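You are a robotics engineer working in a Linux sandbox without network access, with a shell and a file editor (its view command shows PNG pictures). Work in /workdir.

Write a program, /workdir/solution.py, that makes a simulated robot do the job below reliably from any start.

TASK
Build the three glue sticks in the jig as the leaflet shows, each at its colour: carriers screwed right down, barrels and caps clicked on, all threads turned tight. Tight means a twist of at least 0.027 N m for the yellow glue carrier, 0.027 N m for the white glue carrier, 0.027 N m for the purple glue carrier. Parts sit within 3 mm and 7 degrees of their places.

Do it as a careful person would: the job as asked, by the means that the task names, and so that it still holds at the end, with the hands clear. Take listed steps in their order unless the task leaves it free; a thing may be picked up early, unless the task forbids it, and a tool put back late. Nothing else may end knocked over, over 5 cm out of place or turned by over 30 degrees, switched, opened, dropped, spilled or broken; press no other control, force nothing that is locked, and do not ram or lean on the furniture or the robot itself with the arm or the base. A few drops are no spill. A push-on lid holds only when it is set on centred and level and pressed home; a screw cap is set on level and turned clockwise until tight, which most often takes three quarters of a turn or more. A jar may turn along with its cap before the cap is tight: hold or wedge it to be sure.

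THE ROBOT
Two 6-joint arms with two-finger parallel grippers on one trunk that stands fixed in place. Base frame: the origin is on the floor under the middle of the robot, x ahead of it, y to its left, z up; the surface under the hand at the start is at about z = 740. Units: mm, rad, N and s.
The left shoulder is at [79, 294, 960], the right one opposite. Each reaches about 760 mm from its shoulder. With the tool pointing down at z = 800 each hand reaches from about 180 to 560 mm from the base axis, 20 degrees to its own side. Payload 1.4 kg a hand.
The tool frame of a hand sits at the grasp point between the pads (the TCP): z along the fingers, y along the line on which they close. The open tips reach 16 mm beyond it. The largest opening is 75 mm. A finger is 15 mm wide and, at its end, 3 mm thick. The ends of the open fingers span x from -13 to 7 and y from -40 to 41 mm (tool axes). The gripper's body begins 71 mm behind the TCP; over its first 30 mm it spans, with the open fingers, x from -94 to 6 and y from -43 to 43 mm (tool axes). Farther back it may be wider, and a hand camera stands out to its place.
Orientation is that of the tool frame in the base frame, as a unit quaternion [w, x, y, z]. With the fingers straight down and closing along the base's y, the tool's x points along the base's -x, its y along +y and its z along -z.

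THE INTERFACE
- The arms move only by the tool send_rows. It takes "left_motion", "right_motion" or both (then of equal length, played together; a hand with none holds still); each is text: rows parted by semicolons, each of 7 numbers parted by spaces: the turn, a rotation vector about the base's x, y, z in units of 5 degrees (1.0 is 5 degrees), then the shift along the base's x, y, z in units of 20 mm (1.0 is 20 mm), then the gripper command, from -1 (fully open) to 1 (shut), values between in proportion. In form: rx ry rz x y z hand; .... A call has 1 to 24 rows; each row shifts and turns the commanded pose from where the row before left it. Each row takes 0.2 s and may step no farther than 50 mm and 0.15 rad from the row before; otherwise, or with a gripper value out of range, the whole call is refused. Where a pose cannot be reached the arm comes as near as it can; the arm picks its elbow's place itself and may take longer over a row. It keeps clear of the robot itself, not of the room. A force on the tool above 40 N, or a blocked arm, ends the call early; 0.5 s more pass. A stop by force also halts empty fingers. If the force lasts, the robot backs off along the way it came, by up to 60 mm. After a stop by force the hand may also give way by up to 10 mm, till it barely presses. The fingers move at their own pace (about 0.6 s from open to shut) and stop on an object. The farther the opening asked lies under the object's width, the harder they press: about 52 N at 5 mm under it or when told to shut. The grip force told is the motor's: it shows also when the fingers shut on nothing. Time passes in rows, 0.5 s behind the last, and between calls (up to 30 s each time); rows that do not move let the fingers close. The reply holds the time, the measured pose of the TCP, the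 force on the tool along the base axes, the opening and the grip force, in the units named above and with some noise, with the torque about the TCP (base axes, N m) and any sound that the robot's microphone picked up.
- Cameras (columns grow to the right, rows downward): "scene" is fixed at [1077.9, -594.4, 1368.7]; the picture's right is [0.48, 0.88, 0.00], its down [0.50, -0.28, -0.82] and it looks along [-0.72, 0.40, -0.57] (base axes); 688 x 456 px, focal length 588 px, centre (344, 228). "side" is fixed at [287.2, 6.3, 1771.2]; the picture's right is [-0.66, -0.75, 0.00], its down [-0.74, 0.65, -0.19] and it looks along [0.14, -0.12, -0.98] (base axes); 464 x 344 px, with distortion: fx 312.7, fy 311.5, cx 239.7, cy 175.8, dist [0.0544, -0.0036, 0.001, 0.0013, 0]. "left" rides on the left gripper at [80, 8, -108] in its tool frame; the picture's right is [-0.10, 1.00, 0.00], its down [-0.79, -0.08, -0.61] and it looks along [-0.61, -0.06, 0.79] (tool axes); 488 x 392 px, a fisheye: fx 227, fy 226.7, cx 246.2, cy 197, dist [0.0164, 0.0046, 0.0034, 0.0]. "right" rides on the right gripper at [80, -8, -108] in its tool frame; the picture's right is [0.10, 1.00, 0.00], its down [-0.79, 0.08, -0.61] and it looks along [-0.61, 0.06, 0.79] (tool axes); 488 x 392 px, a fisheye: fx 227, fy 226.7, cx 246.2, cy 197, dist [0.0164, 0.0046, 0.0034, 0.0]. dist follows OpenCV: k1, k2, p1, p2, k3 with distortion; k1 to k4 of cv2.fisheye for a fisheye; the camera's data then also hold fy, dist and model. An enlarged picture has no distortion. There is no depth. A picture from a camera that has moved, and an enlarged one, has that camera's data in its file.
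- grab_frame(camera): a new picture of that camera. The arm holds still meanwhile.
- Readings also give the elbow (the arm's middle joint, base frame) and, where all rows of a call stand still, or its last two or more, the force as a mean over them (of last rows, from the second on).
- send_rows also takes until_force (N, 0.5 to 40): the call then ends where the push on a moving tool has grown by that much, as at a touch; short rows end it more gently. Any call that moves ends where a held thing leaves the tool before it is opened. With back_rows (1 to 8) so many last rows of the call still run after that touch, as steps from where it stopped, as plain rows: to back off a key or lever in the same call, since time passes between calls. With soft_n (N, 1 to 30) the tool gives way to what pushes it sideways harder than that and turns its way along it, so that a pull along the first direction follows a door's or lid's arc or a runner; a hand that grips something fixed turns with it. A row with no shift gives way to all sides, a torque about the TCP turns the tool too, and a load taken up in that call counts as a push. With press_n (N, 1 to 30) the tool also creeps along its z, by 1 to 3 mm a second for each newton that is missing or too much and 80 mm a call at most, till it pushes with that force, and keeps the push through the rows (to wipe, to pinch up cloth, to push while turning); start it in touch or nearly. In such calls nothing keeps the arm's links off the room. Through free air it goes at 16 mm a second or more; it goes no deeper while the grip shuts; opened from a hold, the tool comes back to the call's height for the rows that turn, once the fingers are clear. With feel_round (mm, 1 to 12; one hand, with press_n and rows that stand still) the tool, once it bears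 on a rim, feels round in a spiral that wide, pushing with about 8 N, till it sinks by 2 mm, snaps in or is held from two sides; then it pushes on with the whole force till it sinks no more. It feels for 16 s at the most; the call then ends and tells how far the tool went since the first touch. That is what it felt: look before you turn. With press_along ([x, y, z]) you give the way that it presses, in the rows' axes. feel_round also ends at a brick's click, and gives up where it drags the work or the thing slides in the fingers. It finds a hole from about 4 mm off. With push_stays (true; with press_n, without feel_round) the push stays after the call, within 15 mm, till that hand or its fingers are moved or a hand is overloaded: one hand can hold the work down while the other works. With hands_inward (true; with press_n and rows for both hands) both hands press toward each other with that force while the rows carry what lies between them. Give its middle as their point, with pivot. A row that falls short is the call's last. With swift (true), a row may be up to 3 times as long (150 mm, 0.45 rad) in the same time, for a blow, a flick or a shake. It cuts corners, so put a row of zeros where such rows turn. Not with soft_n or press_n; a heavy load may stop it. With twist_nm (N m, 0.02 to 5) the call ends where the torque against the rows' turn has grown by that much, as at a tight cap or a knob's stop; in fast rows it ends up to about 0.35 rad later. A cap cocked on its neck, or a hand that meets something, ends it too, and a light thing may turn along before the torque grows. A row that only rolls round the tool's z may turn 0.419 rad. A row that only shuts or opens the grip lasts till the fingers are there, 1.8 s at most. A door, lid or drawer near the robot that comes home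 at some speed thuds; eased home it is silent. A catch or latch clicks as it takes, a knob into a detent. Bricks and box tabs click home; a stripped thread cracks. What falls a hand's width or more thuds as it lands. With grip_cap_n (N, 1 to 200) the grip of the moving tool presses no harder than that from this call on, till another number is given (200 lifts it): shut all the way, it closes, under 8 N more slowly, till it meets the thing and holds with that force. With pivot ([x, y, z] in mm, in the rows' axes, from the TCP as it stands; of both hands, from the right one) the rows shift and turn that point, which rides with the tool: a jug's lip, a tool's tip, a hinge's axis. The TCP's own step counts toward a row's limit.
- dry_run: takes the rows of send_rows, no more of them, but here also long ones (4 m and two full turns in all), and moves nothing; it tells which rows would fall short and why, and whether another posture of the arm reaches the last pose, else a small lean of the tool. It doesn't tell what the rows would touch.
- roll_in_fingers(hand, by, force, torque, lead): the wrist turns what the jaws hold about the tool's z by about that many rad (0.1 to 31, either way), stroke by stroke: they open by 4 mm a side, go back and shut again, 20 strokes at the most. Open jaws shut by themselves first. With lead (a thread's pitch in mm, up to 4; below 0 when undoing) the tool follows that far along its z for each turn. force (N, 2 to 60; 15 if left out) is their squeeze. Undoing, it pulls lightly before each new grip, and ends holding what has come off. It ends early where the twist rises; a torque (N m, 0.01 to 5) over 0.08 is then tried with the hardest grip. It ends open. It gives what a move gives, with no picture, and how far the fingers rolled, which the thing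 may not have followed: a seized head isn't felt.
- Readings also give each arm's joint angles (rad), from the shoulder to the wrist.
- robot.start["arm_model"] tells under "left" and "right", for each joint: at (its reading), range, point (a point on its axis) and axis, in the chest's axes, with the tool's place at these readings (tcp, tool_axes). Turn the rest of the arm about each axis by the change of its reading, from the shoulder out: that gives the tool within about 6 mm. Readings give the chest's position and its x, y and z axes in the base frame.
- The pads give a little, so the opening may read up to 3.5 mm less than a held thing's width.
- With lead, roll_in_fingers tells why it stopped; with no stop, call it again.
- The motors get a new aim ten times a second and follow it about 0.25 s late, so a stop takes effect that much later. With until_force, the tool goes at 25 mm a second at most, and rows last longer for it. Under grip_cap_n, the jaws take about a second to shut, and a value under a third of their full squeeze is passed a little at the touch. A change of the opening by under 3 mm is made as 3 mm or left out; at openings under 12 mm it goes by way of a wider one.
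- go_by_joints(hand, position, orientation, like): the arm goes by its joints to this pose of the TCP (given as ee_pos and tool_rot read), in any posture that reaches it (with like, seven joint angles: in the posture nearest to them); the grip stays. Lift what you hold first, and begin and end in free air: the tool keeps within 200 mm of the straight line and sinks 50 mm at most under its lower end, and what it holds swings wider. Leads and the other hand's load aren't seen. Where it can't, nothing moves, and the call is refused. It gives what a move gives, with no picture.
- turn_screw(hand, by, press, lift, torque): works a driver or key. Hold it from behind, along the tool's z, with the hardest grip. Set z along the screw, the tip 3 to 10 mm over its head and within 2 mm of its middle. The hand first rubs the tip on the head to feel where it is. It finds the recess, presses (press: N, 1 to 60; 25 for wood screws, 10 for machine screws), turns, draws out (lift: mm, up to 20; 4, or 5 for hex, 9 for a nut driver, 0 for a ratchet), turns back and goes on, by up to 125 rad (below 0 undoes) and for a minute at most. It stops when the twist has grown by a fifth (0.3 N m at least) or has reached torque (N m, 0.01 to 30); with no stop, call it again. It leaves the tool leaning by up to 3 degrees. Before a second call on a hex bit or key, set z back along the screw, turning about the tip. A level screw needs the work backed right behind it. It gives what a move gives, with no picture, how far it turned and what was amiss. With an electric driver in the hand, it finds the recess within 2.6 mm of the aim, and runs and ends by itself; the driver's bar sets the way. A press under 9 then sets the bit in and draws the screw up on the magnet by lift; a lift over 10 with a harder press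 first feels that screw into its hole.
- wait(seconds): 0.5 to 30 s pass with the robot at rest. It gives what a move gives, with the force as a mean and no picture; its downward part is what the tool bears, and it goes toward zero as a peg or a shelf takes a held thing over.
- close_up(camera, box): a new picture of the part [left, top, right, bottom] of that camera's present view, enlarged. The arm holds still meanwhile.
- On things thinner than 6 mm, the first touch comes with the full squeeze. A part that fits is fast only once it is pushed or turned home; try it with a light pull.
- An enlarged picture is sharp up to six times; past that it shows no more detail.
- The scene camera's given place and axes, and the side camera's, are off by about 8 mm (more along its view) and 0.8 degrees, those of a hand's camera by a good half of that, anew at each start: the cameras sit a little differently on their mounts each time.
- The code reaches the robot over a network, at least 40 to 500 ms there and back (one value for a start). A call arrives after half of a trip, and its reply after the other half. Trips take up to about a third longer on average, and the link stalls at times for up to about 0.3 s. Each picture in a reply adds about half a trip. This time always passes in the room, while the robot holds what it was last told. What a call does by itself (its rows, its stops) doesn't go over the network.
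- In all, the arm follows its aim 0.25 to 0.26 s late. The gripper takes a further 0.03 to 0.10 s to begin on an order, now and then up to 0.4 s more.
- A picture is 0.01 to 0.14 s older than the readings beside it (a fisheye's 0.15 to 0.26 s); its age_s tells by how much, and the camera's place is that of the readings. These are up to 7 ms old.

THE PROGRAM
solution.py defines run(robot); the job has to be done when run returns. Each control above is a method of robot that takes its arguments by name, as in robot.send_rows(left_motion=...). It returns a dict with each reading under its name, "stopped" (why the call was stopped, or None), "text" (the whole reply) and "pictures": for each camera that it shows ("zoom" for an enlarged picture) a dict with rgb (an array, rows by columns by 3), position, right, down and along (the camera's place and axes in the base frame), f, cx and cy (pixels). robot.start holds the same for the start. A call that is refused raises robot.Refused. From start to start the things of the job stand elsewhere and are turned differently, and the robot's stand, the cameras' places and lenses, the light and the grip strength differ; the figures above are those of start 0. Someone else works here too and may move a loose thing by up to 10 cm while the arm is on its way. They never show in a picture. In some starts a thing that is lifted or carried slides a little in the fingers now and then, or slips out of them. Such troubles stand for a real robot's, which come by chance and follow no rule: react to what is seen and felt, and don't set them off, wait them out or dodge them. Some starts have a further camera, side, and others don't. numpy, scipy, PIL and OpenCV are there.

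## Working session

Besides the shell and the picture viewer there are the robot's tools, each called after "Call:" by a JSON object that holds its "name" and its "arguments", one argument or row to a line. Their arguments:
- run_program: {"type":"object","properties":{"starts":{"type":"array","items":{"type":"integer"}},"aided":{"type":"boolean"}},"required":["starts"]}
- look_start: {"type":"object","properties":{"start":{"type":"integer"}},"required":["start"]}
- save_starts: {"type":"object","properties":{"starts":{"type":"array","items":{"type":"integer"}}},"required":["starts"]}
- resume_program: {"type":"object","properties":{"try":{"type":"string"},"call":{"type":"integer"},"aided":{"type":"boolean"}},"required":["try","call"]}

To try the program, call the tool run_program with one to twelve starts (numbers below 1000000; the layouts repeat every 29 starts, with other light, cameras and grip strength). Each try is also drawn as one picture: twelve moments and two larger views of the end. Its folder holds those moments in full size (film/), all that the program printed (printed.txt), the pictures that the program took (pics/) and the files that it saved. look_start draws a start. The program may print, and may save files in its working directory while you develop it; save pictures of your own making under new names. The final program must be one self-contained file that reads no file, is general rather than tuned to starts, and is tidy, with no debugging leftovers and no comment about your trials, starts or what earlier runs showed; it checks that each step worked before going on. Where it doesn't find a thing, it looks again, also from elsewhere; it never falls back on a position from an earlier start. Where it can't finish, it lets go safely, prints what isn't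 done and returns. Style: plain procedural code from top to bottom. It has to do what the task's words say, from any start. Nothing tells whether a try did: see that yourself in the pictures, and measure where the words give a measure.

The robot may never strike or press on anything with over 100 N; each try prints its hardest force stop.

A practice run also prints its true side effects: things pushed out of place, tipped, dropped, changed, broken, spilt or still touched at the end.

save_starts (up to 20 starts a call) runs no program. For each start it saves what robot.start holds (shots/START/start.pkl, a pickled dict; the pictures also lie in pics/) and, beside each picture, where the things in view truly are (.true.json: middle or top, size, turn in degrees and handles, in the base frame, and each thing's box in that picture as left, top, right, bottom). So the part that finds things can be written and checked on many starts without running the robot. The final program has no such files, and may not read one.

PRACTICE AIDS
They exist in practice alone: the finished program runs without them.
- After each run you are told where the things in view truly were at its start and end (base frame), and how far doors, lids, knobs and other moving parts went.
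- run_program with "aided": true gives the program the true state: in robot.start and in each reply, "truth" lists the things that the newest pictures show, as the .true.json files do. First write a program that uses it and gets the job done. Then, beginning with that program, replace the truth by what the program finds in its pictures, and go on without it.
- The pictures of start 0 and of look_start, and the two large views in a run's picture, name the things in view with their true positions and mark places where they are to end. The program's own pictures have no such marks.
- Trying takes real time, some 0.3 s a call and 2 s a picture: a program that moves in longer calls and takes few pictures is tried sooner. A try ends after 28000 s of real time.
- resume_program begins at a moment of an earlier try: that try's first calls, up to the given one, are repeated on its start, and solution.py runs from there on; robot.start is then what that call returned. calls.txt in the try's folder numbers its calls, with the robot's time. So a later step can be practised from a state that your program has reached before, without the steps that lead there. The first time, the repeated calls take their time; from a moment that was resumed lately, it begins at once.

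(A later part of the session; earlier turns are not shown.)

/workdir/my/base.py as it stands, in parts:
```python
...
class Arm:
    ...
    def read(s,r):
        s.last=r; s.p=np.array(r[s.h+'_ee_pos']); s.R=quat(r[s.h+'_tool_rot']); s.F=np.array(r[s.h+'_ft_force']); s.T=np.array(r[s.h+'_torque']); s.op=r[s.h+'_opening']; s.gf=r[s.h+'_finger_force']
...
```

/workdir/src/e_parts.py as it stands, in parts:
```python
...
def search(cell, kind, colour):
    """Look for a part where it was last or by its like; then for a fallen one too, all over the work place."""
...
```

Call:
{"name": "run_program", "arguments": {
  "starts": [261,1306,20041,77723,310420,4074,9001,65432,123456,500017,808080,999331]
}}

```text
start 261: the program ran to its end; ended at 1665 s after 964 calls; force stops 0; side effects: none; picture: runs/058_start261/film.png
truly, at the start (base frame, mm): yellow twist knob middle [476.0, 78.0, 774.0], turned -111.0 degrees; yellow glue core middle [523.0, -21.0, 778.0], turned -111.0 degrees; white twist knob middle [449.0, 8.0, 774.0], turned -111.0 degrees; white glue core middle [578.0, 118.0, 778.0], turned -111.0 degrees; purple twist knob middle [503.0, 147.0, 774.0], turned -111.0 degrees; purple glue core middle [550.0, 49.0, 778.0], turned -111.0 degrees; yellow glue carrier middle [374.0, 37.0, 750.0], turned -111.0 degrees; yellow stick barrel middle [500.0, -552.0, 786.0], turned -103.0 degrees; yellow sample cap middle [371.0, -599.0, 758.0], turned -103.0 degrees; white glue carrier middle [401.0, 107.0, 750.0], turned -111.0 degrees; white stick barrel middle [516.0, -479.0, 786.0], turned -103.0 degrees; white sample cap middle [404.0, -453.0, 758.0], turned -103.0 degrees; purple glue carrier middle [429.0, 177.0, 750.0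], turned -111.0 degrees; purple stick barrel middle [483.0, -625.0, 786.0], turned -103.0 degrees; purple sample cap middle [388.0, -526.0, 758.0], turned -103.0 degrees; kitting tray middle [476.0, 78.0, 745.0], turned -111.0 degrees
truly, at the end (base frame, mm): yellow twist knob middle [470.0, -120.0, 783.0], turned -151.0 degrees; yellow glue core middle [470.0, -120.0, 818.0], turned -118.0 degrees; white twist knob middle [470.0, -200.0, 783.0], turned -151.0 degrees; white glue core middle [470.0, -201.0, 818.0], turned -165.0 degrees; purple twist knob middle [469.0, -280.0, 783.0], turned -150.0 degrees; purple glue core middle [469.0, -280.0, 818.0], turned -167.0 degrees; yellow glue carrier middle [470.0, -120.0, 778.0], turned 45.0 degrees; yellow stick barrel middle [470.0, -120.0, 808.0], turned -48.0 degrees; yellow sample cap middle [470.0, -120.0, 851.0], turned -34.0 degrees; white glue carrier middle [470.0, -200.0, 778.0], turned 31.0 degrees; white stick barrel middle [470.0, -200.0, 808.0], turned -67.0 degrees; white sample cap middle [470.0, -200.0, 851.0], turned -64.0 degrees; purple glue carrier middle [469.0, -280.0, 778.0], turned 2.0 degrees; purple stick barrel middle [469.0, -280.0, 808.0], turned -62.0 degrees; purple sample cap middle [469.0, -280.0, 851.0], turned -64.0 degrees; kitting tray middle [441.0, -538.0, 745.0], turned -103.0 degrees

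start 1306: the program ran to its end; ended at 1746 s after 1133 calls; force stops 0; side effects: none; picture: runs/058_start1306/film.png
truly, at the start (base frame, mm): yellow twist knob middle [522.0, 172.0, 774.0], turned -110.0 degrees; yellow glue core middle [571.0, 74.0, 778.0], turned -110.0 degrees; white twist knob middle [496.0, 102.0, 774.0], turned -110.0 degrees; white glue core middle [624.0, 215.0, 778.0], turned -110.0 degrees; purple twist knob middle [549.0, 243.0, 774.0], turned -110.0 degrees; purple glue core middle [597.0, 144.0, 778.0], turned -110.0 degrees; yellow glue carrier middle [421.0, 130.0, 750.0], turned -110.0 degrees; yellow stick barrel middle [539.0, -377.0, 786.0], turned -96.0 degrees; yellow sample cap middle [417.0, -439.0, 758.0], turned -96.0 degrees; white glue carrier middle [448.0, 200.0, 750.0], turned -110.0 degrees; white stick barrel middle [547.0, -302.0, 786.0], turned -96.0 degrees; white sample cap middle [433.0, -290.0, 758.0], turned -96.0 degrees; purple glue carrier middle [474.0, 271.0, 750.0], turned -110.0 degrees; purple stick barrel middle [531.0, -452.0, 786.0], turned -96.0 degrees; purple sample cap middle [425.0, -364.0, 758.0], turned -96.0 degrees; kitting tray middle [480.0, -370.0, 745.0], turned -96.0 degrees
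truly, at the end (base frame, mm): yellow twist knob middle [520.0, -20.0, 783.0], turned -90.0 degrees; yellow glue core middle [519.0, -21.0, 818.0], turned -134.0 degrees; white twist knob middle [520.0, -100.0, 783.0], turned -151.0 degrees; white glue core middle [520.0, -101.0, 818.0], turned -158.0 degrees; purple twist knob middle [520.0, -181.0, 783.0], turned -150.0 degrees; purple glue core middle [520.0, -181.0, 818.0], turned -158.0 degrees; yellow glue carrier middle [520.0, -20.0, 778.0], turned 50.0 degrees; yellow stick barrel middle [520.0, -20.0, 808.0], turned -55.0 degrees; yellow sample cap middle [520.0, -20.0, 851.0], turned -42.0 degrees; white glue carrier middle [520.0, -100.0, 778.0], turned 26.0 degrees; white stick barrel middle [520.0, -100.0, 808.0], turned -72.0 degrees; white sample cap middle [520.0, -100.0, 851.0], turned -74.0 degrees; purple glue carrier middle [520.0, -181.0, 778.0], turned 8.0 degrees; purple stick barrel middle [520.0, -181.0, 808.0], turned -63.0 degrees; purple sample cap middle [520.0, -181.0, 851.0], turned -70.0 degrees; kitting tray middle [480.0, -370.0, 745.0], turned -96.0 degrees

start 20041: the program ran to its end; ended at 1513 s after 966 calls; force stops 0; side effects: none; picture: runs/058_start20041/film.png
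truly, at the start (base frame, mm): yellow twist knob middle [391.0, 172.0, 774.0], turned -66.0 degrees; yellow glue core middle [495.0, 137.0, 778.0], turned -66.0 degrees; white twist knob middle [423.0, 104.0, 774.0], turned -66.0 degrees; white glue core middle [433.0, 273.0, 778.0], turned -66.0 degrees; purple twist knob middle [360.0, 240.0, 774.0], turned -66.0 degrees; purple glue core middle [464.0, 205.0, 778.0], turned -66.0 degrees; yellow glue carrier middle [350.0, 70.0, 750.0], turned -66.0 degrees; yellow stick barrel middle [460.0, -398.0, 786.0], turned -102.0 degrees; yellow sample cap middle [331.0, -447.0, 758.0], turned -102.0 degrees; white glue carrier middle [319.0, 139.0, 750.0], turned -66.0 degrees; white stick barrel middle [476.0, -324.0, 786.0], turned -102.0 degrees; white sample cap middle [363.0, -300.0, 758.0], turned -102.0 degrees; purple glue carrier middle [288.0, 207.0, 750.0], turned -66.0 degrees; purple stick barrel middle [444.0, -471.0, 786.0], turned -102.0 degrees; purple sample cap middle [347.0, -373.0, 758.0], turned -102.0 degrees; kitting tray middle [401.0, -385.0, 745.0], turned -102.0 degrees
truly, at the end (base frame, mm): yellow twist knob middle [420.0, -20.0, 783.0], turned -90.0 degrees; yellow glue core middle [420.0, -20.0, 818.0], turned -105.0 degrees; white twist knob middle [420.0, -100.0, 783.0], turned -90.0 degrees; white glue core middle [419.0, -100.0, 818.0], turned -144.0 degrees; purple twist knob middle [420.0, -180.0, 783.0], turned -150.0 degrees; purple glue core middle [420.0, -180.0, 818.0], turned -132.0 degrees; yellow glue carrier middle [420.0, -20.0, 778.0], turned 99.0 degrees; yellow stick barrel middle [420.0, -20.0, 808.0], turned -50.0 degrees; yellow sample cap middle [420.0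, -20.0, 851.0], turned -35.0 degrees; white glue carrier middle [420.0, -100.0, 778.0], turned 83.0 degrees; white stick barrel middle [420.0, -100.0, 808.0], turned -69.0 degrees; white sample cap middle [420.0, -100.0, 851.0], turned -73.0 degrees; purple glue carrier middle [420.0, -180.0, 778.0], turned 66.0 degrees; purple stick barrel middle [419.0, -180.0, 808.0], turned -59.0 degrees; purple sample cap middle [419.0, -180.0, 851.0], turned -69.0 degrees; kitting tray middle [401.0, -385.0, 745.0], turned -102.0 degrees

start 77723: the program ran to its end; ended at 1488 s after 950 calls; force stops 0; side effects: none; picture: runs/058_start77723/film.png
truly, at the start (base frame, mm): yellow twist knob middle [465.0, 26.0, 774.0], turned -74.0 degrees; yellow glue core middle [562.0, -24.0, 778.0], turned -74.0 degrees; white twist knob middle [485.0, -46.0, 774.0], turned -74.0 degrees; white glue core middle [521.0, 121.0, 778.0], turned -74.0 degrees; purple twist knob middle [444.0, 98.0, 774.0], turned -74.0 degrees; purple glue core middle [541.0, 49.0, 778.0], turned -74.0 degrees; yellow glue carrier middle [409.0, -68.0, 750.0], turned -74.0 degrees; yellow stick barrel middle [521.0, -604.0, 786.0], turned -107.0 degrees; yellow sample cap middle [389.0, -643.0, 758.0], turned -107.0 degrees; white glue carrier middle [388.0, 4.0, 750.0], turned -74.0 degrees; white stick barrel middle [542.0, -533.0, 786.0], turned -107.0 degrees; white sample cap middle [432.0, -499.0, 758.0], turned -107.0 degrees; purple glue carrier middle [367.0, 76.0, 750.0], turned -74.0 degrees; purple stick barrel middle [499.0, -676.0, 786.0], turned -107.0 degrees; purple sample cap middle [411.0, -571.0, 758.0], turned -107.0 degrees; kitting tray middle [463.0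, -587.0, 745.0], turned -107.0 degrees
truly, at the end (base frame, mm): yellow twist knob middle [520.0, -220.0, 783.0], turned -89.0 degrees; yellow glue core middle [520.0, -219.0, 818.0], turned -94.0 degrees; white twist knob middle [520.0, -300.0, 783.0], turned -92.0 degrees; white glue core middle [519.0, -300.0, 818.0], turned -135.0 degrees; purple twist knob middle [519.0, -380.0, 783.0], turned -150.0 degrees; purple glue core middle [520.0, -380.0, 818.0], turned -120.0 degrees; yellow glue carrier middle [520.0, -220.0, 778.0], turned 84.0 degrees; yellow stick barrel middle [520.0, -220.0, 808.0], turned -62.0 degrees; yellow sample cap middle [520.0, -220.0, 851.0], turned -48.0 degrees; white glue carrier middle [520.0, -300.0, 778.0], turned 61.0 degrees; white stick barrel middle [520.0, -300.0, 808.0], turned -80.0 degrees; white sample cap middle [520.0, -300.0, 851.0], turned -78.0 degrees; purple glue carrier middle [519.0, -380.0, 778.0], turned 42.0 degrees; purple stick barrel middle [519.0, -380.0, 808.0], turned -75.0 degrees; purple sample cap middle [519.0, -380.0, 851.0], turned -78.0 degrees; kitting tray middle [463.0, -587.0, 745.0], turned -107.0 degrees

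start 310420: the program ran to its end; ended at 1476 s after 971 calls; force stops 0; side effects: none; picture: runs/058_start310420/film.png
truly, at the start (base frame, mm): yellow twist knob middle [381.0, 183.0, 774.0], turned -65.0 degrees; yellow glue core middle [486.0, 150.0, 778.0], turned -65.0 degrees; white twist knob middle [413.0, 116.0, 774.0], turned -65.0 degrees; white glue core middle [422.0, 285.0, 778.0], turned -65.0 degrees; purple twist knob middle [349.0, 251.0, 774.0], turned -65.0 degrees; purple glue core middle [454.0, 218.0, 778.0], turned -65.0 degrees; yellow glue carrier middle [341.0, 82.0, 750.0], turned -65.0 degrees; yellow stick barrel middle [456.0, -467.0, 786.0], turned -89.0 degrees; yellow sample cap middle [343.0, -544.0, 758.0], turned -89.0 degrees; white glue carrier middle [309.0, 149.0, 750.0], turned -65.0 degrees; white stick barrel middle [454.0, -392.0, 786.0], turned -89.0 degrees; white sample cap middle [339.0, -394.0, 758.0], turned -89.0 degrees; purple glue carrier middle [277.0, 217.0, 750.0], turned -65.0 degrees; purple stick barrel middle [458.0, -541.0, 786.0], turned -89.0 degrees; purple sample cap middle [341.0, -469.0, 758.0], turned -89.0 degrees; kitting tray middle [381.0, 183.0, 745.0], turned -65.0 degrees
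truly, at the end (base frame, mm): yellow twist knob middle [420.0, -70.0, 783.0], turned -90.0 degrees; yellow glue core middle [420.0, -71.0, 818.0], turned -105.0 degrees; white twist knob middle [420.0, -150.0, 783.0], turned -92.0 degrees; white glue core middle [420.0, -151.0, 818.0], turned -134.0 degrees; purple twist knob middle [420.0, -230.0, 783.0], turned -150.0 degrees; purple glue core middle [420.0, -230.0, 818.0], turned -135.0 degrees; yellow glue carrier middle [420.0, -70.0, 778.0], turned 95.0 degrees; yellow stick barrel middle [420.0, -70.0, 809.0], turned -33.0 degrees; yellow sample cap middle [420.0, -70.0, 851.0], turned -14.0 degrees; white glue carrier middle [420.0, -150.0, 778.0], turned 75.0 degrees; white stick barrel middle [420.0, -150.0, 809.0], turned -52.0 degrees; white sample cap middle [420.0, -151.0, 851.0], turned -46.0 degrees; purple glue carrier middle [420.0, -230.0, 778.0], turned 58.0 degrees; purple stick barrel middle [419.0, -230.0, 808.0], turned -46.0 degrees; purple sample cap middle [419.0, -230.0, 851.0], turned -46.0 degrees; kitting tray middle [396.0, -468.0, 745.0], turned -89.0 degrees

start 4074: the program ran to its end; ended at 2172 s after 1199 calls; force stops 0; side effects: none; picture: runs/058_start4074/film.png
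truly, at the start (base frame, mm): yellow twist knob middle [541.0, 173.0, 774.0], turned -109.0 degrees; yellow glue core middle [591.0, 76.0, 778.0], turned -109.0 degrees; white twist knob middle [516.0, 103.0, 774.0], turned -109.0 degrees; white glue core middle [641.0, 217.0, 778.0], turned -109.0 degrees; purple twist knob middle [566.0, 244.0, 774.0], turned -109.0 degrees; purple glue core middle [616.0, 147.0, 778.0], turned -109.0 degrees; yellow glue carrier middle [440.0, 129.0, 750.0], turned -109.0 degrees; yellow stick barrel middle [578.0, -401.0, 786.0], turned -80.0 degrees; yellow sample cap middle [479.0, -496.0, 758.0], turned -80.0 degrees; white glue carrier middle [465.0, 200.0, 750.0], turned -109.0 degrees; white stick barrel middle [564.0, -328.0, 786.0], turned -80.0 degrees; white sample cap middle [451.0, -348.0, 758.0], turned -80.0 degrees; purple glue carrier middle [490.0, 271.0, 750.0], turned -109.0 degrees; purple stick barrel middle [592.0, -475.0, 786.0], turned -80.0 degrees; purple sample cap middle [465.0, -422.0, 758.0], turned -80.0 degrees; kitting tray middle [519.0, -412.0, 745.0], turned -80.0 degrees
truly, at the end (base frame, mm): yellow twist knob middle [570.0, -20.0, 782.0], turned -150.0 degrees; yellow glue core middle [570.0, -20.0, 818.0], turned -128.0 degrees; white twist knob middle [570.0, -100.0, 783.0], turned -151.0 degrees; white glue core middle [570.0, -100.0, 818.0], turned -153.0 degrees; purple twist knob middle [569.0, -180.0, 783.0], turned 150.0 degrees; purple glue core middle [569.0, -180.0, 818.0], turned -150.0 degrees; yellow glue carrier middle [570.0, -20.0, 778.0], turned 50.0 degrees; yellow stick barrel middle [570.0, -20.0, 808.0], turned -37.0 degrees; yellow sample cap middle [570.0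, -20.0, 851.0], turned -24.0 degrees; white glue carrier middle [570.0, -100.0, 778.0], turned 32.0 degrees; white stick barrel middle [570.0, -100.0, 808.0], turned -54.0 degrees; white sample cap middle [570.0, -100.0, 851.0], turned -60.0 degrees; purple glue carrier middle [569.0, -180.0, 778.0], turned 14.0 degrees; purple stick barrel middle [569.0, -180.0, 808.0], turned -45.0 degrees; purple sample cap middle [569.0, -180.0, 851.0], turned -47.0 degrees; kitting tray middle [519.0, -412.0, 745.0], turned -80.0 degrees

start 9001: the program ran to its end; ended at 2227 s after 1203 calls; force stops 0; side effects: none; picture: runs/058_start9001/film.png
truly, at the start (base frame, mm): yellow twist knob middle [501.0, 216.0, 774.0], turned -104.0 degrees; yellow glue core middle [560.0, 124.0, 778.0], turned -104.0 degrees; white twist knob middle [482.0, 144.0, 774.0], turned -104.0 degrees; white glue core middle [597.0, 269.0, 778.0], turned -104.0 degrees; purple twist knob middle [519.0, 289.0, 774.0], turned -104.0 degrees; purple glue core middle [578.0, 196.0, 778.0], turned -104.0 degrees; yellow glue carrier middle [405.0, 163.0, 750.0], turned -104.0 degrees; yellow stick barrel middle [570.0, -413.0, 786.0], turned -88.0 degrees; yellow sample cap middle [457.0, -492.0, 758.0], turned -88.0 degrees; white glue carrier middle [423.0, 236.0, 750.0], turned -104.0 degrees; white stick barrel middle [567.0, -338.0, 786.0], turned -88.0 degrees; white sample cap middle [452.0, -342.0, 758.0], turned -88.0 degrees; purple glue carrier middle [442.0, 309.0, 750.0], turned -104.0 degrees; purple stick barrel middle [572.0, -488.0, 786.0], turned -88.0 degrees; purple sample cap middle [455.0, -417.0, 758.0], turned -88.0 degrees; kitting tray middle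 [510.0, -415.0, 745.0], turned -88.0 degrees
truly, at the end (base frame, mm): yellow twist knob middle [570.0, -20.0, 782.0], turned -150.0 degrees; yellow glue core middle [570.0, -20.0, 818.0], turned -131.0 degrees; white twist knob middle [570.0, -100.0, 782.0], turned -150.0 degrees; white glue core middle [570.0, -100.0, 818.0], turned -148.0 degrees; purple twist knob middle [569.0, -180.0, 783.0], turned -150.0 degrees; purple glue core middle [570.0, -180.0, 818.0], turned -149.0 degrees; yellow glue carrier middle [570.0, -20.0, 778.0], turned 51.0 degrees; yellow stick barrel middle [570.0, -20.0, 808.0], turned -47.0 degrees; yellow sample cap middle [570.0, -20.0, 851.0], turned -33.0 degrees; white glue carrier middle [570.0, -100.0, 778.0], turned 35.0 degrees; white stick barrel middle [569.0, -100.0, 808.0], turned -61.0 degrees; white sample cap middle [569.0, -100.0, 850.0], turned -59.0 degrees; purple glue carrier middle [569.0, -180.0, 778.0], turned 16.0 degrees; purple stick barrel middle [569.0, -180.0, 808.0], turned -54.0 degrees; purple sample cap middle [569.0, -180.0, 851.0], turned -58.0 degrees; kitting tray middle [510.0, -415.0, 745.0], turned -88.0 degrees

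start 65432: the program ran to its end; ended at 2140 s after 1159 calls; force stops 0; side effects: none; picture: runs/058_start65432/film.png
truly, at the start (base frame, mm): yellow twist knob middle [493.0, 174.0, 774.0], turned -81.0 degrees; yellow glue core middle [583.0, 112.0, 778.0], turned -81.0 degrees; white twist knob middle [504.0, 100.0, 774.0], turned -81.0 degrees; white glue core middle [561.0, 261.0, 778.0], turned -81.0 degrees; purple twist knob middle [481.0, 248.0, 774.0], turned -81.0 degrees; purple glue core middle [572.0, 186.0, 778.0], turned -81.0 degrees; yellow glue carrier middle [425.0, 88.0, 750.0], turned -81.0 degrees; yellow stick barrel middle [539.0, -386.0, 786.0], turned -95.0 degrees; yellow sample cap middle [418.0, -451.0, 758.0], turned -95.0 degrees; white glue carrier middle [414.0, 162.0, 750.0], turned -81.0 degrees; white stick barrel middle [545.0, -312.0, 786.0], turned -95.0 degrees; white sample cap middle [431.0, -302.0, 758.0], turned -95.0 degrees; purple glue carrier middle [402.0, 236.0, 750.0], turned -81.0 degrees; purple stick barrel middle [533.0, -461.0, 786.0], turned -95.0 degrees; purple sample cap middle [425.0, -377.0, 758.0], turned -95.0 degrees; kitting tray middle [479.0, -381.0, 745.0], turned -95.0 degrees
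truly, at the end (base frame, mm): yellow twist knob middle [570.0, -20.0, 782.0], turned -151.0 degrees; yellow glue core middle [569.0, -21.0, 818.0], turned -106.0 degrees; white twist knob middle [570.0, -100.0, 782.0], turned -90.0 degrees; white glue core middle [571.0, -100.0, 818.0], turned -123.0 degrees; purple twist knob middle [569.0, -180.0, 783.0], turned -150.0 degrees; purple glue core middle [569.0, -180.0, 818.0], turned -126.0 degrees; yellow glue carrier middle [570.0, -20.0, 778.0], turned 79.0 degrees; yellow stick barrel middle [570.0, -20.0, 808.0], turned -54.0 degrees; yellow sample cap middle [570.0, -20.0, 851.0], turned -42.0 degrees; white glue carrier middle [570.0, -100.0, 778.0], turned 67.0 degrees; white stick barrel middle [570.0, -100.0, 808.0], turned -71.0 degrees; white sample cap middle [570.0, -100.0, 851.0], turned -72.0 degrees; purple glue carrier middle [569.0, -180.0, 778.0], turned 50.0 degrees; purple stick barrel middle [569.0, -180.0, 808.0], turned -62.0 degrees; purple sample cap middle [569.0, -180.0, 851.0], turned -69.0 degrees; kitting tray middle [479.0, -381.0, 745.0], turned -95.0 degrees

start 123456: the program ran to its end; ended at 1534 s after 952 calls; force stops 0; side effects: none; picture: runs/058_start123456/film.png
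truly, at the start (base frame, mm): yellow twist knob middle [465.0, 26.0, 774.0], turned -74.0 degrees; yellow glue core middle [562.0, -24.0, 778.0], turned -74.0 degrees; white twist knob middle [485.0, -46.0, 774.0], turned -74.0 degrees; white glue core middle [521.0, 121.0, 778.0], turned -74.0 degrees; purple twist knob middle [444.0, 98.0, 774.0], turned -74.0 degrees; purple glue core middle [541.0, 49.0, 778.0], turned -74.0 degrees; yellow glue carrier middle [409.0, -68.0, 750.0], turned -74.0 degrees; yellow stick barrel middle [521.0, -604.0, 786.0], turned -107.0 degrees; yellow sample cap middle [389.0, -643.0, 758.0], turned -107.0 degrees; white glue carrier middle [388.0, 4.0, 750.0], turned -74.0 degrees; white stick barrel middle [542.0, -533.0, 786.0], turned -107.0 degrees; white sample cap middle [432.0, -499.0, 758.0], turned -107.0 degrees; purple glue carrier middle [367.0, 76.0, 750.0], turned -74.0 degrees; purple stick barrel middle [499.0, -676.0, 786.0], turned -107.0 degrees; purple sample cap middle [411.0, -571.0, 758.0], turned -107.0 degrees; kitting tray middle [465.0, 26.0, 745.0], turned -74.0 degrees
truly, at the end (base frame, mm): yellow twist knob middle [519.0, -220.0, 783.0], turned -90.0 degrees; yellow glue core middle [519.0, -220.0, 818.0], turned -93.0 degrees; white twist knob middle [520.0, -300.0, 782.0], turned -90.0 degrees; white glue core middle [520.0, -301.0, 818.0], turned -134.0 degrees; purple twist knob middle [519.0, -380.0, 783.0], turned -150.0 degrees; purple glue core middle [520.0, -380.0, 818.0], turned -119.0 degrees; yellow glue carrier middle [519.0, -220.0, 778.0], turned 83.0 degrees; yellow stick barrel middle [519.0, -220.0, 808.0], turned -63.0 degrees; yellow sample cap middle [519.0, -220.0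, 851.0], turned -49.0 degrees; white glue carrier middle [520.0, -300.0, 778.0], turned 64.0 degrees; white stick barrel middle [519.0, -300.0, 808.0], turned -80.0 degrees; white sample cap middle [519.0, -300.0, 850.0], turned -78.0 degrees; purple glue carrier middle [519.0, -380.0, 778.0], turned 44.0 degrees; purple stick barrel middle [519.0, -380.0, 808.0], turned -76.0 degrees; purple sample cap middle [519.0, -380.0, 851.0], turned -78.0 degrees; kitting tray middle [463.0, -587.0, 745.0], turned -107.0 degrees

start 500017: the program ran to its end; ended at 1594 s after 948 calls; force stops 0; side effects: none; picture: runs/058_start500017/film.png
truly, at the start (base frame, mm): yellow twist knob middle [506.0, 68.0, 774.0], turned -101.0 degrees; yellow glue core middle [571.0, -20.0, 778.0], turned -101.0 degrees; white twist knob middle [493.0, -5.0, 774.0], turned -101.0 degrees; white glue core middle [599.0, 127.0, 778.0], turned -101.0 degrees; purple twist knob middle [520.0, 142.0, 774.0], turned -101.0 degrees; purple glue core middle [585.0, 54.0, 778.0], turned -101.0 degrees; yellow glue carrier middle [414.0, 9.0, 750.0], turned -101.0 degrees; yellow stick barrel middle [573.0, -528.0, 786.0], turned -115.0 degrees; yellow sample cap middle [437.0, -548.0, 758.0], turned -115.0 degrees; white glue carrier middle [428.0, 83.0, 750.0], turned -101.0 degrees; white stick barrel middle [605.0, -460.0, 786.0], turned -115.0 degrees; white sample cap middle [501.0, -412.0, 758.0], turned -115.0 degrees; purple glue carrier middle [441.0, 157.0, 750.0], turned -101.0 degrees; purple stick barrel middle [541.0, -596.0, 786.0], turned -115.0 degrees; purple sample cap middle [469.0, -480.0, 758.0], turned -115.0 degrees; kitting tray middle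 [519.0, -503.0, 745.0], turned -115.0 degrees
truly, at the end (base frame, mm): yellow twist knob middle [519.0, -120.0, 782.0], turned -150.0 degrees; yellow glue core middle [520.0, -120.0, 818.0], turned -108.0 degrees; white twist knob middle [520.0, -200.0, 783.0], turned -149.0 degrees; white glue core middle [520.0, -201.0, 818.0], turned -152.0 degrees; purple twist knob middle [520.0, -281.0, 783.0], turned -150.0 degrees; purple glue core middle [520.0, -281.0, 818.0], turned -152.0 degrees; yellow glue carrier middle [519.0, -120.0, 778.0], turned 59.0 degrees; yellow stick barrel middle [519.0, -120.0, 808.0], turned -68.0 degrees; yellow sample cap middle [519.0, -120.0, 851.0], turned -58.0 degrees; white glue carrier middle [520.0, -200.0, 778.0], turned 45.0 degrees; white stick barrel middle [520.0, -200.0, 808.0], turned -85.0 degrees; white sample cap middle [520.0, -200.0, 851.0], turned -87.0 degrees; purple glue carrier middle [520.0, -281.0, 778.0], turned 32.0 degrees; purple stick barrel middle [520.0, -281.0, 808.0], turned -79.0 degrees; purple sample cap middle [520.0, -281.0, 851.0], turned -87.0 degrees; kitting tray middle [519.0, -503.0, 745.0], turned -115.0 degrees

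start 808080: the program ran to its end; ended at 1675 s after 961 calls; force stops 0; side effects: none; picture: runs/058_start808080/film.png
truly, at the start (base frame, mm): yellow twist knob middle [479.0, 103.0, 774.0], turned -107.0 degrees; yellow glue core middle [533.0, 8.0, 778.0], turned -107.0 degrees; white twist knob middle [457.0, 32.0, 774.0], turned -107.0 degrees; white glue core middle [578.0, 151.0, 778.0], turned -107.0 degrees; purple twist knob middle [501.0, 175.0, 774.0], turned -107.0 degrees; purple glue core middle [555.0, 80.0, 778.0], turned -107.0 degrees; yellow glue carrier middle [380.0, 55.0, 750.0], turned -107.0 degrees; yellow stick barrel middle [531.0, -521.0, 786.0], turned -97.0 degrees; yellow sample cap middle [407.0, -580.0, 758.0], turned -97.0 degrees; white glue carrier middle [403.0, 127.0, 750.0], turned -107.0 degrees; white stick barrel middle [541.0, -446.0, 786.0], turned -97.0 degrees; white sample cap middle [427.0, -431.0, 758.0], turned -97.0 degrees; purple glue carrier middle [425.0, 199.0, 750.0], turned -107.0 degrees; purple stick barrel middle [521.0, -595.0, 786.0], turned -97.0 degrees; purple sample cap middle [417.0, -506.0, 758.0], turned -97.0 degrees; kitting tray middle [471.0, -513.0, 745.0], turned -97.0 degrees
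truly, at the end (base frame, mm): yellow twist knob middle [470.0, -120.0, 783.0], turned -151.0 degrees; yellow glue core middle [469.0, -120.0, 818.0], turned -115.0 degrees; white twist knob middle [470.0, -200.0, 783.0], turned -151.0 degrees; white glue core middle [470.0, -200.0, 818.0], turned -159.0 degrees; purple twist knob middle [470.0, -280.0, 783.0], turned -150.0 degrees; purple glue core middle [470.0, -280.0, 818.0], turned -162.0 degrees; yellow glue carrier middle [470.0, -120.0, 778.0], turned 47.0 degrees; yellow stick barrel middle [470.0, -120.0, 808.0], turned -48.0 degrees; yellow sample cap middle [470.0, -120.0, 851.0], turned -33.0 degrees; white glue carrier middle [470.0, -200.0, 778.0], turned 33.0 degrees; white stick barrel middle [470.0, -200.0, 808.0], turned -66.0 degrees; white sample cap middle [470.0, -200.0, 851.0], turned -63.0 degrees; purple glue carrier middle [470.0, -280.0, 778.0], turned 23.0 degrees; purple stick barrel middle [470.0, -280.0, 808.0], turned -61.0 degrees; purple sample cap middle [470.0, -280.0, 851.0], turned -64.0 degrees; kitting tray middle [471.0, -513.0, 745.0], turned -97.0 degrees

start 999331: the program ran to its end; ended at 1716 s after 1018 calls; force stops 0; side effects: none; picture: runs/058_start999331/film.png
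truly, at the start (base frame, mm): yellow twist knob middle [412.0, 205.0, 774.0], turned -97.0 degrees; yellow glue core middle [482.0, 120.0, 778.0], turned -97.0 degrees; white twist knob middle [402.0, 131.0, 774.0], turned -97.0 degrees; white glue core middle [501.0, 269.0, 778.0], turned -97.0 degrees; purple twist knob middle [422.0, 279.0, 774.0], turned -97.0 degrees; purple glue core middle [491.0, 195.0, 778.0], turned -97.0 degrees; yellow glue carrier middle [323.0, 141.0, 750.0], turned -97.0 degrees; yellow stick barrel middle [468.0, -376.0, 786.0], turned -90.0 degrees; yellow sample cap middle [353.0, -451.0, 758.0], turned -90.0 degrees; white glue carrier middle [333.0, 215.0, 750.0], turned -97.0 degrees; white stick barrel middle [468.0, -301.0, 786.0], turned -90.0 degrees; white sample cap middle [353.0, -301.0, 758.0], turned -90.0 degrees; purple glue carrier middle [342.0, 290.0, 750.0], turned -97.0 degrees; purple stick barrel middle [468.0, -451.0, 786.0], turned -90.0 degrees; purple sample cap middle [353.0, -376.0, 758.0], turned -90.0 degrees; kitting tray middle [408.0, -376.0, 745.0], turned -90.0 degrees
truly, at the end (base frame, mm): yellow twist knob middle [470.0, -21.0, 783.0], turned -90.0 degrees; yellow glue core middle [470.0, -20.0, 818.0], turned -106.0 degrees; white twist knob middle [470.0, -100.0, 783.0], turned -151.0 degrees; white glue core middle [470.0, -101.0, 818.0], turned -160.0 degrees; purple twist knob middle [470.0, -181.0, 783.0], turned -150.0 degrees; purple glue core middle [470.0, -181.0, 818.0], turned -152.0 degrees; yellow glue carrier middle [470.0, -21.0, 778.0], turned 58.0 degrees; yellow stick barrel middle [470.0, -21.0, 808.0], turned -44.0 degrees; yellow sample cap middle [470.0, -21.0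, 851.0], turned -26.0 degrees; white glue carrier middle [470.0, -100.0, 778.0], turned 41.0 degrees; white stick barrel middle [470.0, -100.0, 808.0], turned -62.0 degrees; white sample cap middle [470.0, -100.0, 851.0], turned -62.0 degrees; purple glue carrier middle [470.0, -181.0, 778.0], turned 12.0 degrees; purple stick barrel middle [470.0, -181.0, 808.0], turned -52.0 degrees; purple sample cap middle [470.0, -181.0, 851.0], turned -59.0 degrees; kitting tray middle [408.0, -376.0, 745.0], turned -90.0 degrees
```

```bash
cd /workdir; md5sum solution.py runs/058_start261/solution.py; head -c 600 runs/058_start261/calls.txt; echo; ls runs/058_start261; for d in runs/058_*; do echo "$d printed=$(wc -c < $d/printed.txt) snap=$(grep -a -c snap $d/calls.txt) thud=$(grep -a -c thud $d/calls.txt) crack=$(grep -a -c crack $d/calls.txt)"; done; cat runs/058_*/printed.txt | sort | uniq -c | head; python3 - <<'E'
import glob,cv2,numpy as np
ims=[]
for d in sorted(glob.glob('/workdir/runs/058_*')):
    f=sorted(glob.glob(d+'/film/*'))
    im=cv2.imread(d+'/film.png'); im=im[600:1000,18:622]; im=cv2.resize(im,(453,300)); cv2.putText(im,d.split('start')[-1],(5,22),0,0.7,(255,255,255),2); ims.append(im)
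cv2.imwrite('/workdir/my/final_ends.png',np.vstack([np.hstack(ims[i:i+3]) for i in range(0,12,3)]))
E
```

```text
28b695c085365af5b32973a74b60ae45  solution.py
28b695c085365af5b32973a74b60ae45  runs/058_start261/solution.py
1 4.6 s send_rows
2 7.5 s send_rows
3 8.6 s send_rows
4 9.8 s send_rows
5 10.0 s close_up
6 10.4 s grab_frame
7 10.7 s close_up
8 13.1 s send_rows
9 13.3 s close_up
10 16.4 s send_rows
11 16.6 s close_up
12 19.4 s send_rows
13 19.6 s close_up
14 21.9 s send_rows
15 22.1 s close_up
16 25.2 s send_rows
17 25.4 s close_up
18 27.9 s send_rows
19 28.2 s close_up
20 30.4 s send_rows
21 30.6 s close_up
22 35.2 s send_rows
23 40.8 s send_rows
24 41.7 s send_rows
25 42.9 s send_rows
26 44.0 s send_rows
27 44.2 s close_up
28 44.6 s grab_frame
29 45.0 s close_up
30 47.6 s send_rows
31 47.8 s close_up
32 
calls.txt
film
film.png
pics
printed.txt
solution.py
runs/058_start123456 printed=0 snap=0 thud=0 crack=0
runs/058_start1306 printed=0 snap=0 thud=0 crack=0
runs/058_start20041 printed=0 snap=0 thud=0 crack=0
runs/058_start261 printed=0 snap=0 thud=0 crack=0
runs/058_start310420 printed=0 snap=0 thud=0 crack=0
runs/058_start4074 printed=0 snap=0 thud=0 crack=0
runs/058_start500017 printed=0 snap=0 thud=0 crack=0
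runs/058_start65432 printed=0 snap=0 thud=0 crack=0
runs/058_start77723 printed=0 snap=0 thud=0 crack=0
runs/058_start808080 printed=0 snap=0 thud=0 crack=0
runs/058_start9001 printed=0 snap=0 thud=0 crack=0
runs/058_start999331 printed=0 snap=0 thud=0 crack=0
```

View /workdir/my/final_ends.png

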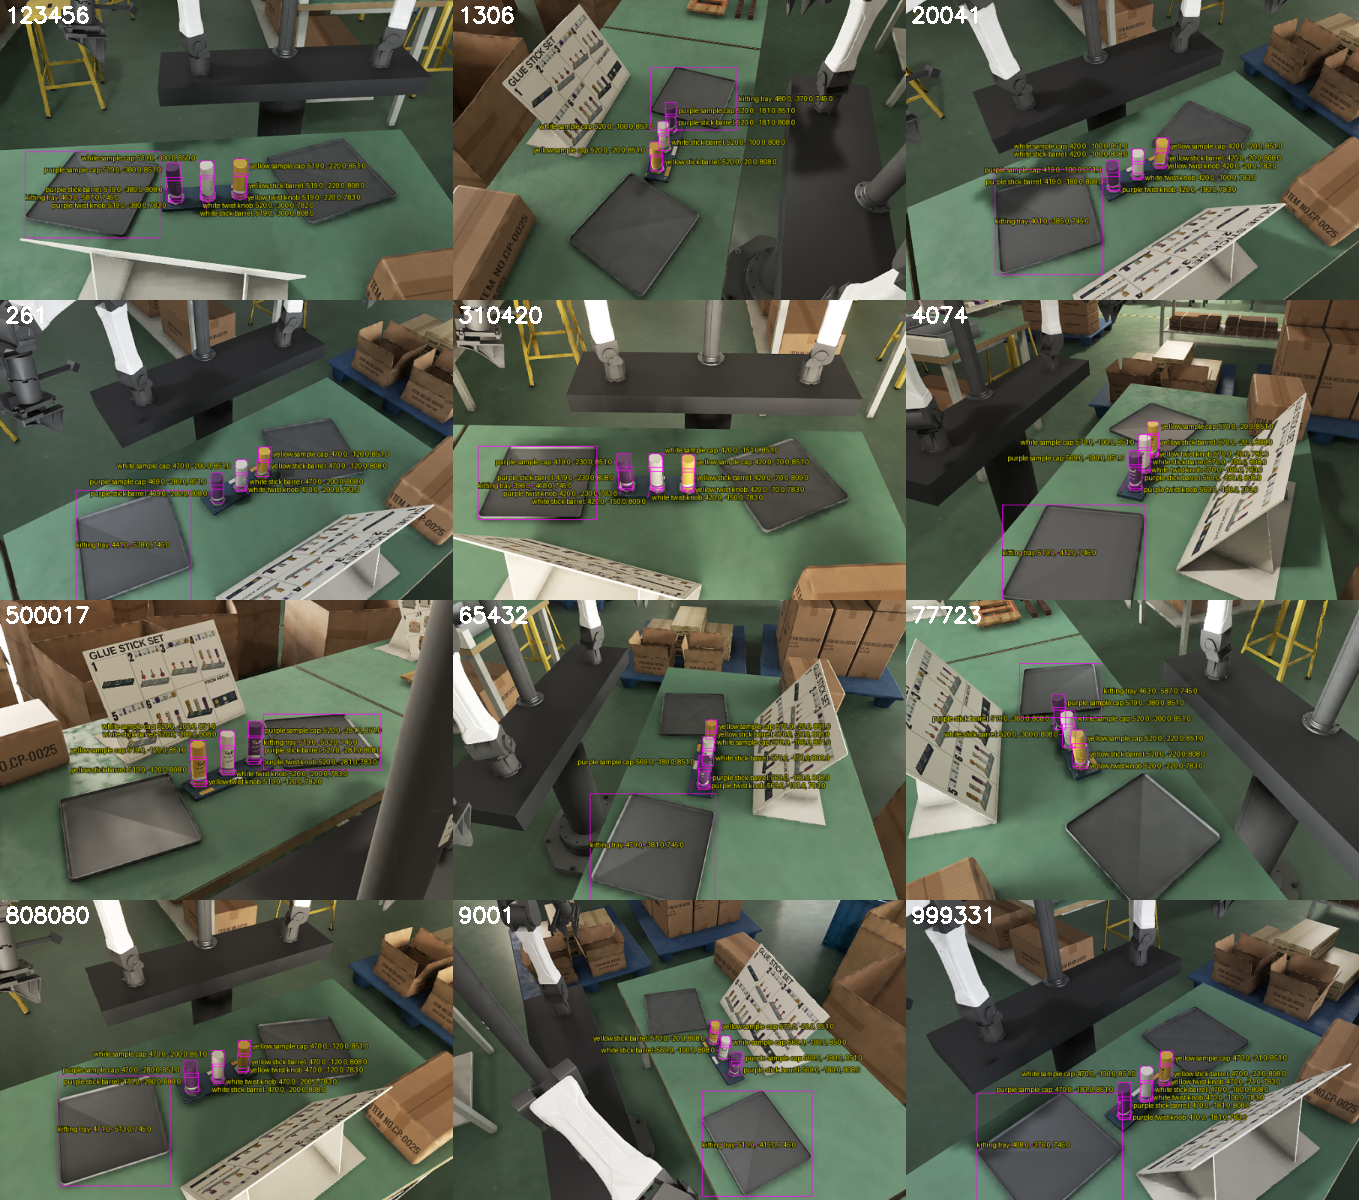

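```bash
cd /workdir && python3 - <<'E'
import glob,itertools
for d in sorted(glob.glob('runs/058_*')):
    L=[l.split() for l in open(d+'/calls.txt')]
    runs=[(k,list(g)) for k,g in itertools.groupby(L,key=lambda l:l[-1])]
    print(d[5:],'table searches at',[g[0][1] for k,g in runs if k=='close_up' and len(g)>=6])
E
for d in runs/05[67]_*; do grep -a -c -E 'thud|crack|!! (lost|put back|grip again)' $d/out.txt; done | sort | uniq -c; for d in runs/05[67]_*; do grep -a -c -E '^pressed.*snap' $d/out.txt; done | sort | uniq -c
```

```text
058_start123456 table searches at ['68.5', '77.6']
058_start1306 table searches at ['64.3', '72.4']
058_start20041 table searches at ['64.2', '72.5']
058_start261 table searches at ['72.7', '83.3']
058_start310420 table searches at ['62.8', '70.7']
058_start4074 table searches at ['78.4', '89.8', '1942.2']
058_start500017 table searches at ['71.1', '80.9']
058_start65432 table searches at ['78.3', '90.0']
058_start77723 table searches at ['67.1', '75.8']
058_start808080 table searches at ['73.7', '84.2']
058_start9001 table searches at ['78.9', '90.3']
058_start999331 table searches at ['68.1', '77.5']
     24 0
      3 5
     21 6
```

```bash
cd /workdir && for d in runs/05[67]_*; do if [ $(grep -a -c -E '^pressed.*snap' $d/out.txt) = 5 ]; then echo "$d snaps heard in all: $(grep -a -c 'heard: snap' $d/out.txt)"; grep -a -B3 -A2 -E '^pressed' $d/out.txt | grep -a -B3 -A2 -E '^pressed [0-9]+ [-0-9.]+ *$' | cut -c1-170; fi; done; echo; awk '$2>1905 && $2<1985' runs/058_start4074/calls.txt | tr '\n' ';'; echo; ls runs/058_start4074/pics | wc -l; ls runs/058_start4074/pics | tail -5; ls runs/058_start4074/film
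```

```text
runs/056_start238 snaps heard in all: 5
#439 #440   sight [-0.1  -0.23 13.56] lean [1.01 0.15] yaw -25.1 m 0.96 0.75 held [ 7.45  0.06 37.54] F [ 2.6  0.2 27.8]
#441 #442   sight [-0.3  -0.2  13.79] lean [1.35 0.19] yaw -25.1 m 0.90 0.71 held [ 7.68  0.07 36.99] F [ 1.7  1.2 27.8]
#443 #444   sight [ 0.04 -0.07 13.18] lean [1.87 0.21] yaw -25.2 m 0.90 0.73 held [ 7.6   0.08 37.41] F [ 1.3 -0.3 32.5]
pressed 36 38.4 
#445 #446   free barrel [ 0.71  0.08 13.83] lean [0.11 0.09] m 0.89 0.86
INSTALLED barrel purple True 13.829747475106728
runs/056_start246 snaps heard in all: 5
#487 #488   sight [-0.83 -0.32 14.51] lean [1.6  0.71] yaw -27.0 m 0.84 0.79 held [10.71 -0.21 37.04] F [ 0.9  0.4 22.1]
#489 #490   sight [-0.56 -0.25 14.04] lean [2.36 0.79] yaw -26.8 m 0.83 0.71 held [10.75 -0.26 37.06] F [ 0.1  0.3 26.5]
#491 #492   sight [-0.88 -0.44 14.39] lean [2.3  0.86] yaw -27.0 m 0.72 0.78 held [10.85 -0.2  36.95] F [ 4.9  1.3 32.8]
pressed 33 36.4 
#493 #494   free barrel [ 0.7   0.13 13.68] lean [-0.03  0.05] m 0.89 0.80
INSTALLED barrel purple True 13.676872944730803
runs/057_start255 snaps heard in all: 5
#377 #378   sight [ 0.82 -0.07 13.09] lean [1.16 0.55] yaw -15.1 m 0.87 0.79 held [10.44 -0.19 36.88] F [-0.8  0.6 22.7]
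#379 #380   sight [ 0.63 -0.07 13.23] lean [1.81 0.99] yaw -15.0 m 0.79 0.74 held [10.62 -0.2  36.61] F [ 0.4  1.2 25.6]
#381 #382   sight [ 0.66 -0.1  13.03] lean [1.61 0.86] yaw -15.0 m 0.70 0.80 held [10.55 -0.18 36.66] F [ 1.7  1.1 28.5]
pressed 30 34.4 
#383 #384   free barrel [ 0.26 -0.06 14.14] lean [0.32 0.12] m 0.90 0.91
INSTALLED barrel yellow True 14.13628192210399

1017 1906.3 s send_rows;1018 1906.6 s close_up;1019 1909.2 s send_rows;1020 1909.5 s close_up;1021 1912.0 s send_rows;1022 1912.3 s close_up;1023 1914.9 s send_rows;1024 1915.3 s close_up;1025 1917.8 s send_rows;1026 1920.7 s send_rows;1027 1923.5 s send_rows;1028 1925.3 s send_rows;1029 1926.8 s send_rows;1030 1928.1 s send_rows;1031 1929.8 s send_rows;1032 1930.2 s close_up;1033 1934.4 s send_rows;1034 1934.7 s close_up;1035 1937.2 s send_rows;1036 1937.5 s close_up;1037 1938.9 s send_rows;1038 1941.9 s send_rows;1039 1942.2 s close_up;1040 1942.8 s close_up;1041 1943.4 s close_up;1042 1943.9 s close_up;1043 1944.5 s close_up;1044 1945.2 s close_up;1045 1945.7 s close_up;1046 1946.3 s close_up;1047 1946.9 s close_up;1048 1950.0 s send_rows;1049 1950.3 s close_up;1050 1952.8 s send_rows;1051 1953.2 s close_up;1052 1955.1 s send_rows;1053 1955.5 s close_up;1054 1957.5 s send_rows;1055 1959.5 s send_rows;1056 1960.8 s send_rows;1057 1962.6 s send_rows;1058 1962.9 s close_up;1059 1967.7 s send_rows;1060 1968.0 s close_up;1061 1970.0 s send_rows;1062 1970.3 s close_up;1063 1972.0 s send_rows;1064 1972.4 s close_up;1065 1974.3 s send_rows;1066 1974.7 s close_up;1067 1976.6 s send_rows;1068 1976.9 s close_up;1069 1978.9 s send_rows;1070 1979.2 s close_up;1071 1981.1 s send_rows;1072 1981.4 s close_up;1073 1983.4 s send_rows;1074 1983.7 s close_up;
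828
992_zoom.png
994_zoom.json
994_zoom.png
999_zoom.json
999_zoom.png
00_0s.png
01_52s.png
02_121s.png
03_191s.png
04_308s.png
05_478s.png
06_739s.png
07_913s.png
08_1125s.png
09_1387s.png
10_1803s.png
11_2172s.png
```

```bash
cd /workdir && python3 - <<'E'
import glob,re,numpy as np
for d in ('056_start238','056_start246','057_start255','057_start253'):
    L=open('runs/%s/out.txt'%d).read().split('\n'); cur=[]; kind=None
    for l in L:
        if l.startswith('== plan'): kind=l.split()[2:4]; cur=[]
        if l.startswith('CHECKPOINT barrel'): ck=l
        m=re.search(r'sight \[(.*?)\].* F \[(.*?)\]',l)
        if m and kind[0]=='barrel':
            z=float(m[1].split()[2]); F=float(m[2].split()[2])
            if z<24: cur.append('%.1f@%.0f'%(z,F))
        if l.startswith('pressed') and kind[0]=='barrel': p=l
        if l.startswith('INSTALLED barrel'): print(d[4:],kind[1],ck.split()[-1],' '.join(cur),'|',p,'| end',l.split()[-1][:5])
E
cd runs/058_start4074/pics; ls | sort -n | awk -F_ '$1>1028 && $1<1056' | grep png | tr '\n' ' '; python3 - <<'E'
import cv2,numpy as np,glob,os
fs=[f for f in sorted(glob.glob('*.png'),key=lambda f:int(f.split('_')[0])) if int(f.split('_')[0]) in (1032,1034,1036,1043,1049,1051)]
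ims=[]
for f in fs:
    im=np.ascontiguousarray(cv2.resize(cv2.imread(f),(360,360))[::-1,::-1]); cv2.putText(im,f[:4],(5,22),0,0.7,(255,255,255),2); ims.append(im)
while len(ims)<6: ims.append(0*ims[0])
cv2.imwrite('/workdir/my/b.png',np.vstack([np.hstack(ims[:3]),np.hstack(ims[3:])]))
E
```

```text
start238 white 786 20.9@2 20.1@3 19.4@6 18.7@10 17.9@12 17.3@16 16.5@19 | pressed 21 19.4  snap | end 14.10
start238 yellow 835 20.4@3 19.4@4 19.1@6 18.6@9 17.8@12 17.0@16 16.3@20 | pressed 21 20.0  snap | end 13.89
start238 purple 886 20.7@2 19.7@4 19.1@6 18.6@8 17.6@11 17.2@14 16.3@16 13.8@21 13.6@24 13.6@28 13.8@28 13.2@32 | pressed 36 38.4  | end 13.82
start246 white 856 20.9@2 19.9@2 19.2@6 18.8@8 18.4@13 17.2@17 16.9@18 16.4@20 | pressed 24 23.4  snap | end 13.67
start246 yellow 907 20.9@2 19.5@2 18.7@7 18.0@10 16.8@14 | pressed 15 17.7  snap | end 14.21
start246 purple 952 20.5@2 20.2@3 19.4@6 19.2@9 18.8@12 18.2@15 17.7@18 17.2@20 14.5@22 14.0@26 14.4@33 | pressed 33 36.4  | end 13.67
start255 white 697 20.6@2 19.5@2 18.8@6 18.4@9 17.6@12 17.1@14 15.5@16 | pressed 21 21.0  snap | end 13.95
start255 yellow 748 21.4@1 19.5@3 18.7@5 18.1@9 16.9@13 15.3@14 13.7@20 13.1@23 13.2@26 13.0@28 | pressed 30 34.4  | end 14.13
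start255 purple 803 21.0@2 19.7@3 19.0@6 18.2@8 17.3@12 | pressed 15 12.6  snap | end 13.74
start253 yellow 831 20.9@1 20.0@2 19.1@5 18.5@11 18.1@12 17.4@15 16.6@19 | pressed 21 19.0  snap | end 13.82
start253 white 886 20.6@3 19.4@3 19.0@6 18.1@12 17.6@14 17.0@17 16.6@19 | pressed 21 20.8  snap | end 14.19
start253 purple 935 20.2@3 19.4@3 18.7@7 18.1@10 17.3@11 16.8@15 | pressed 18 18.1  snap | end 14.09
1030_zoom.png 1032_zoom.png 1034_zoom.png 1036_zoom.png 1038_zoom.png 1040_zoom.png 1048_zoom.png 1050_zoom.png 1052_zoom.png 1054_zoom.png 
```

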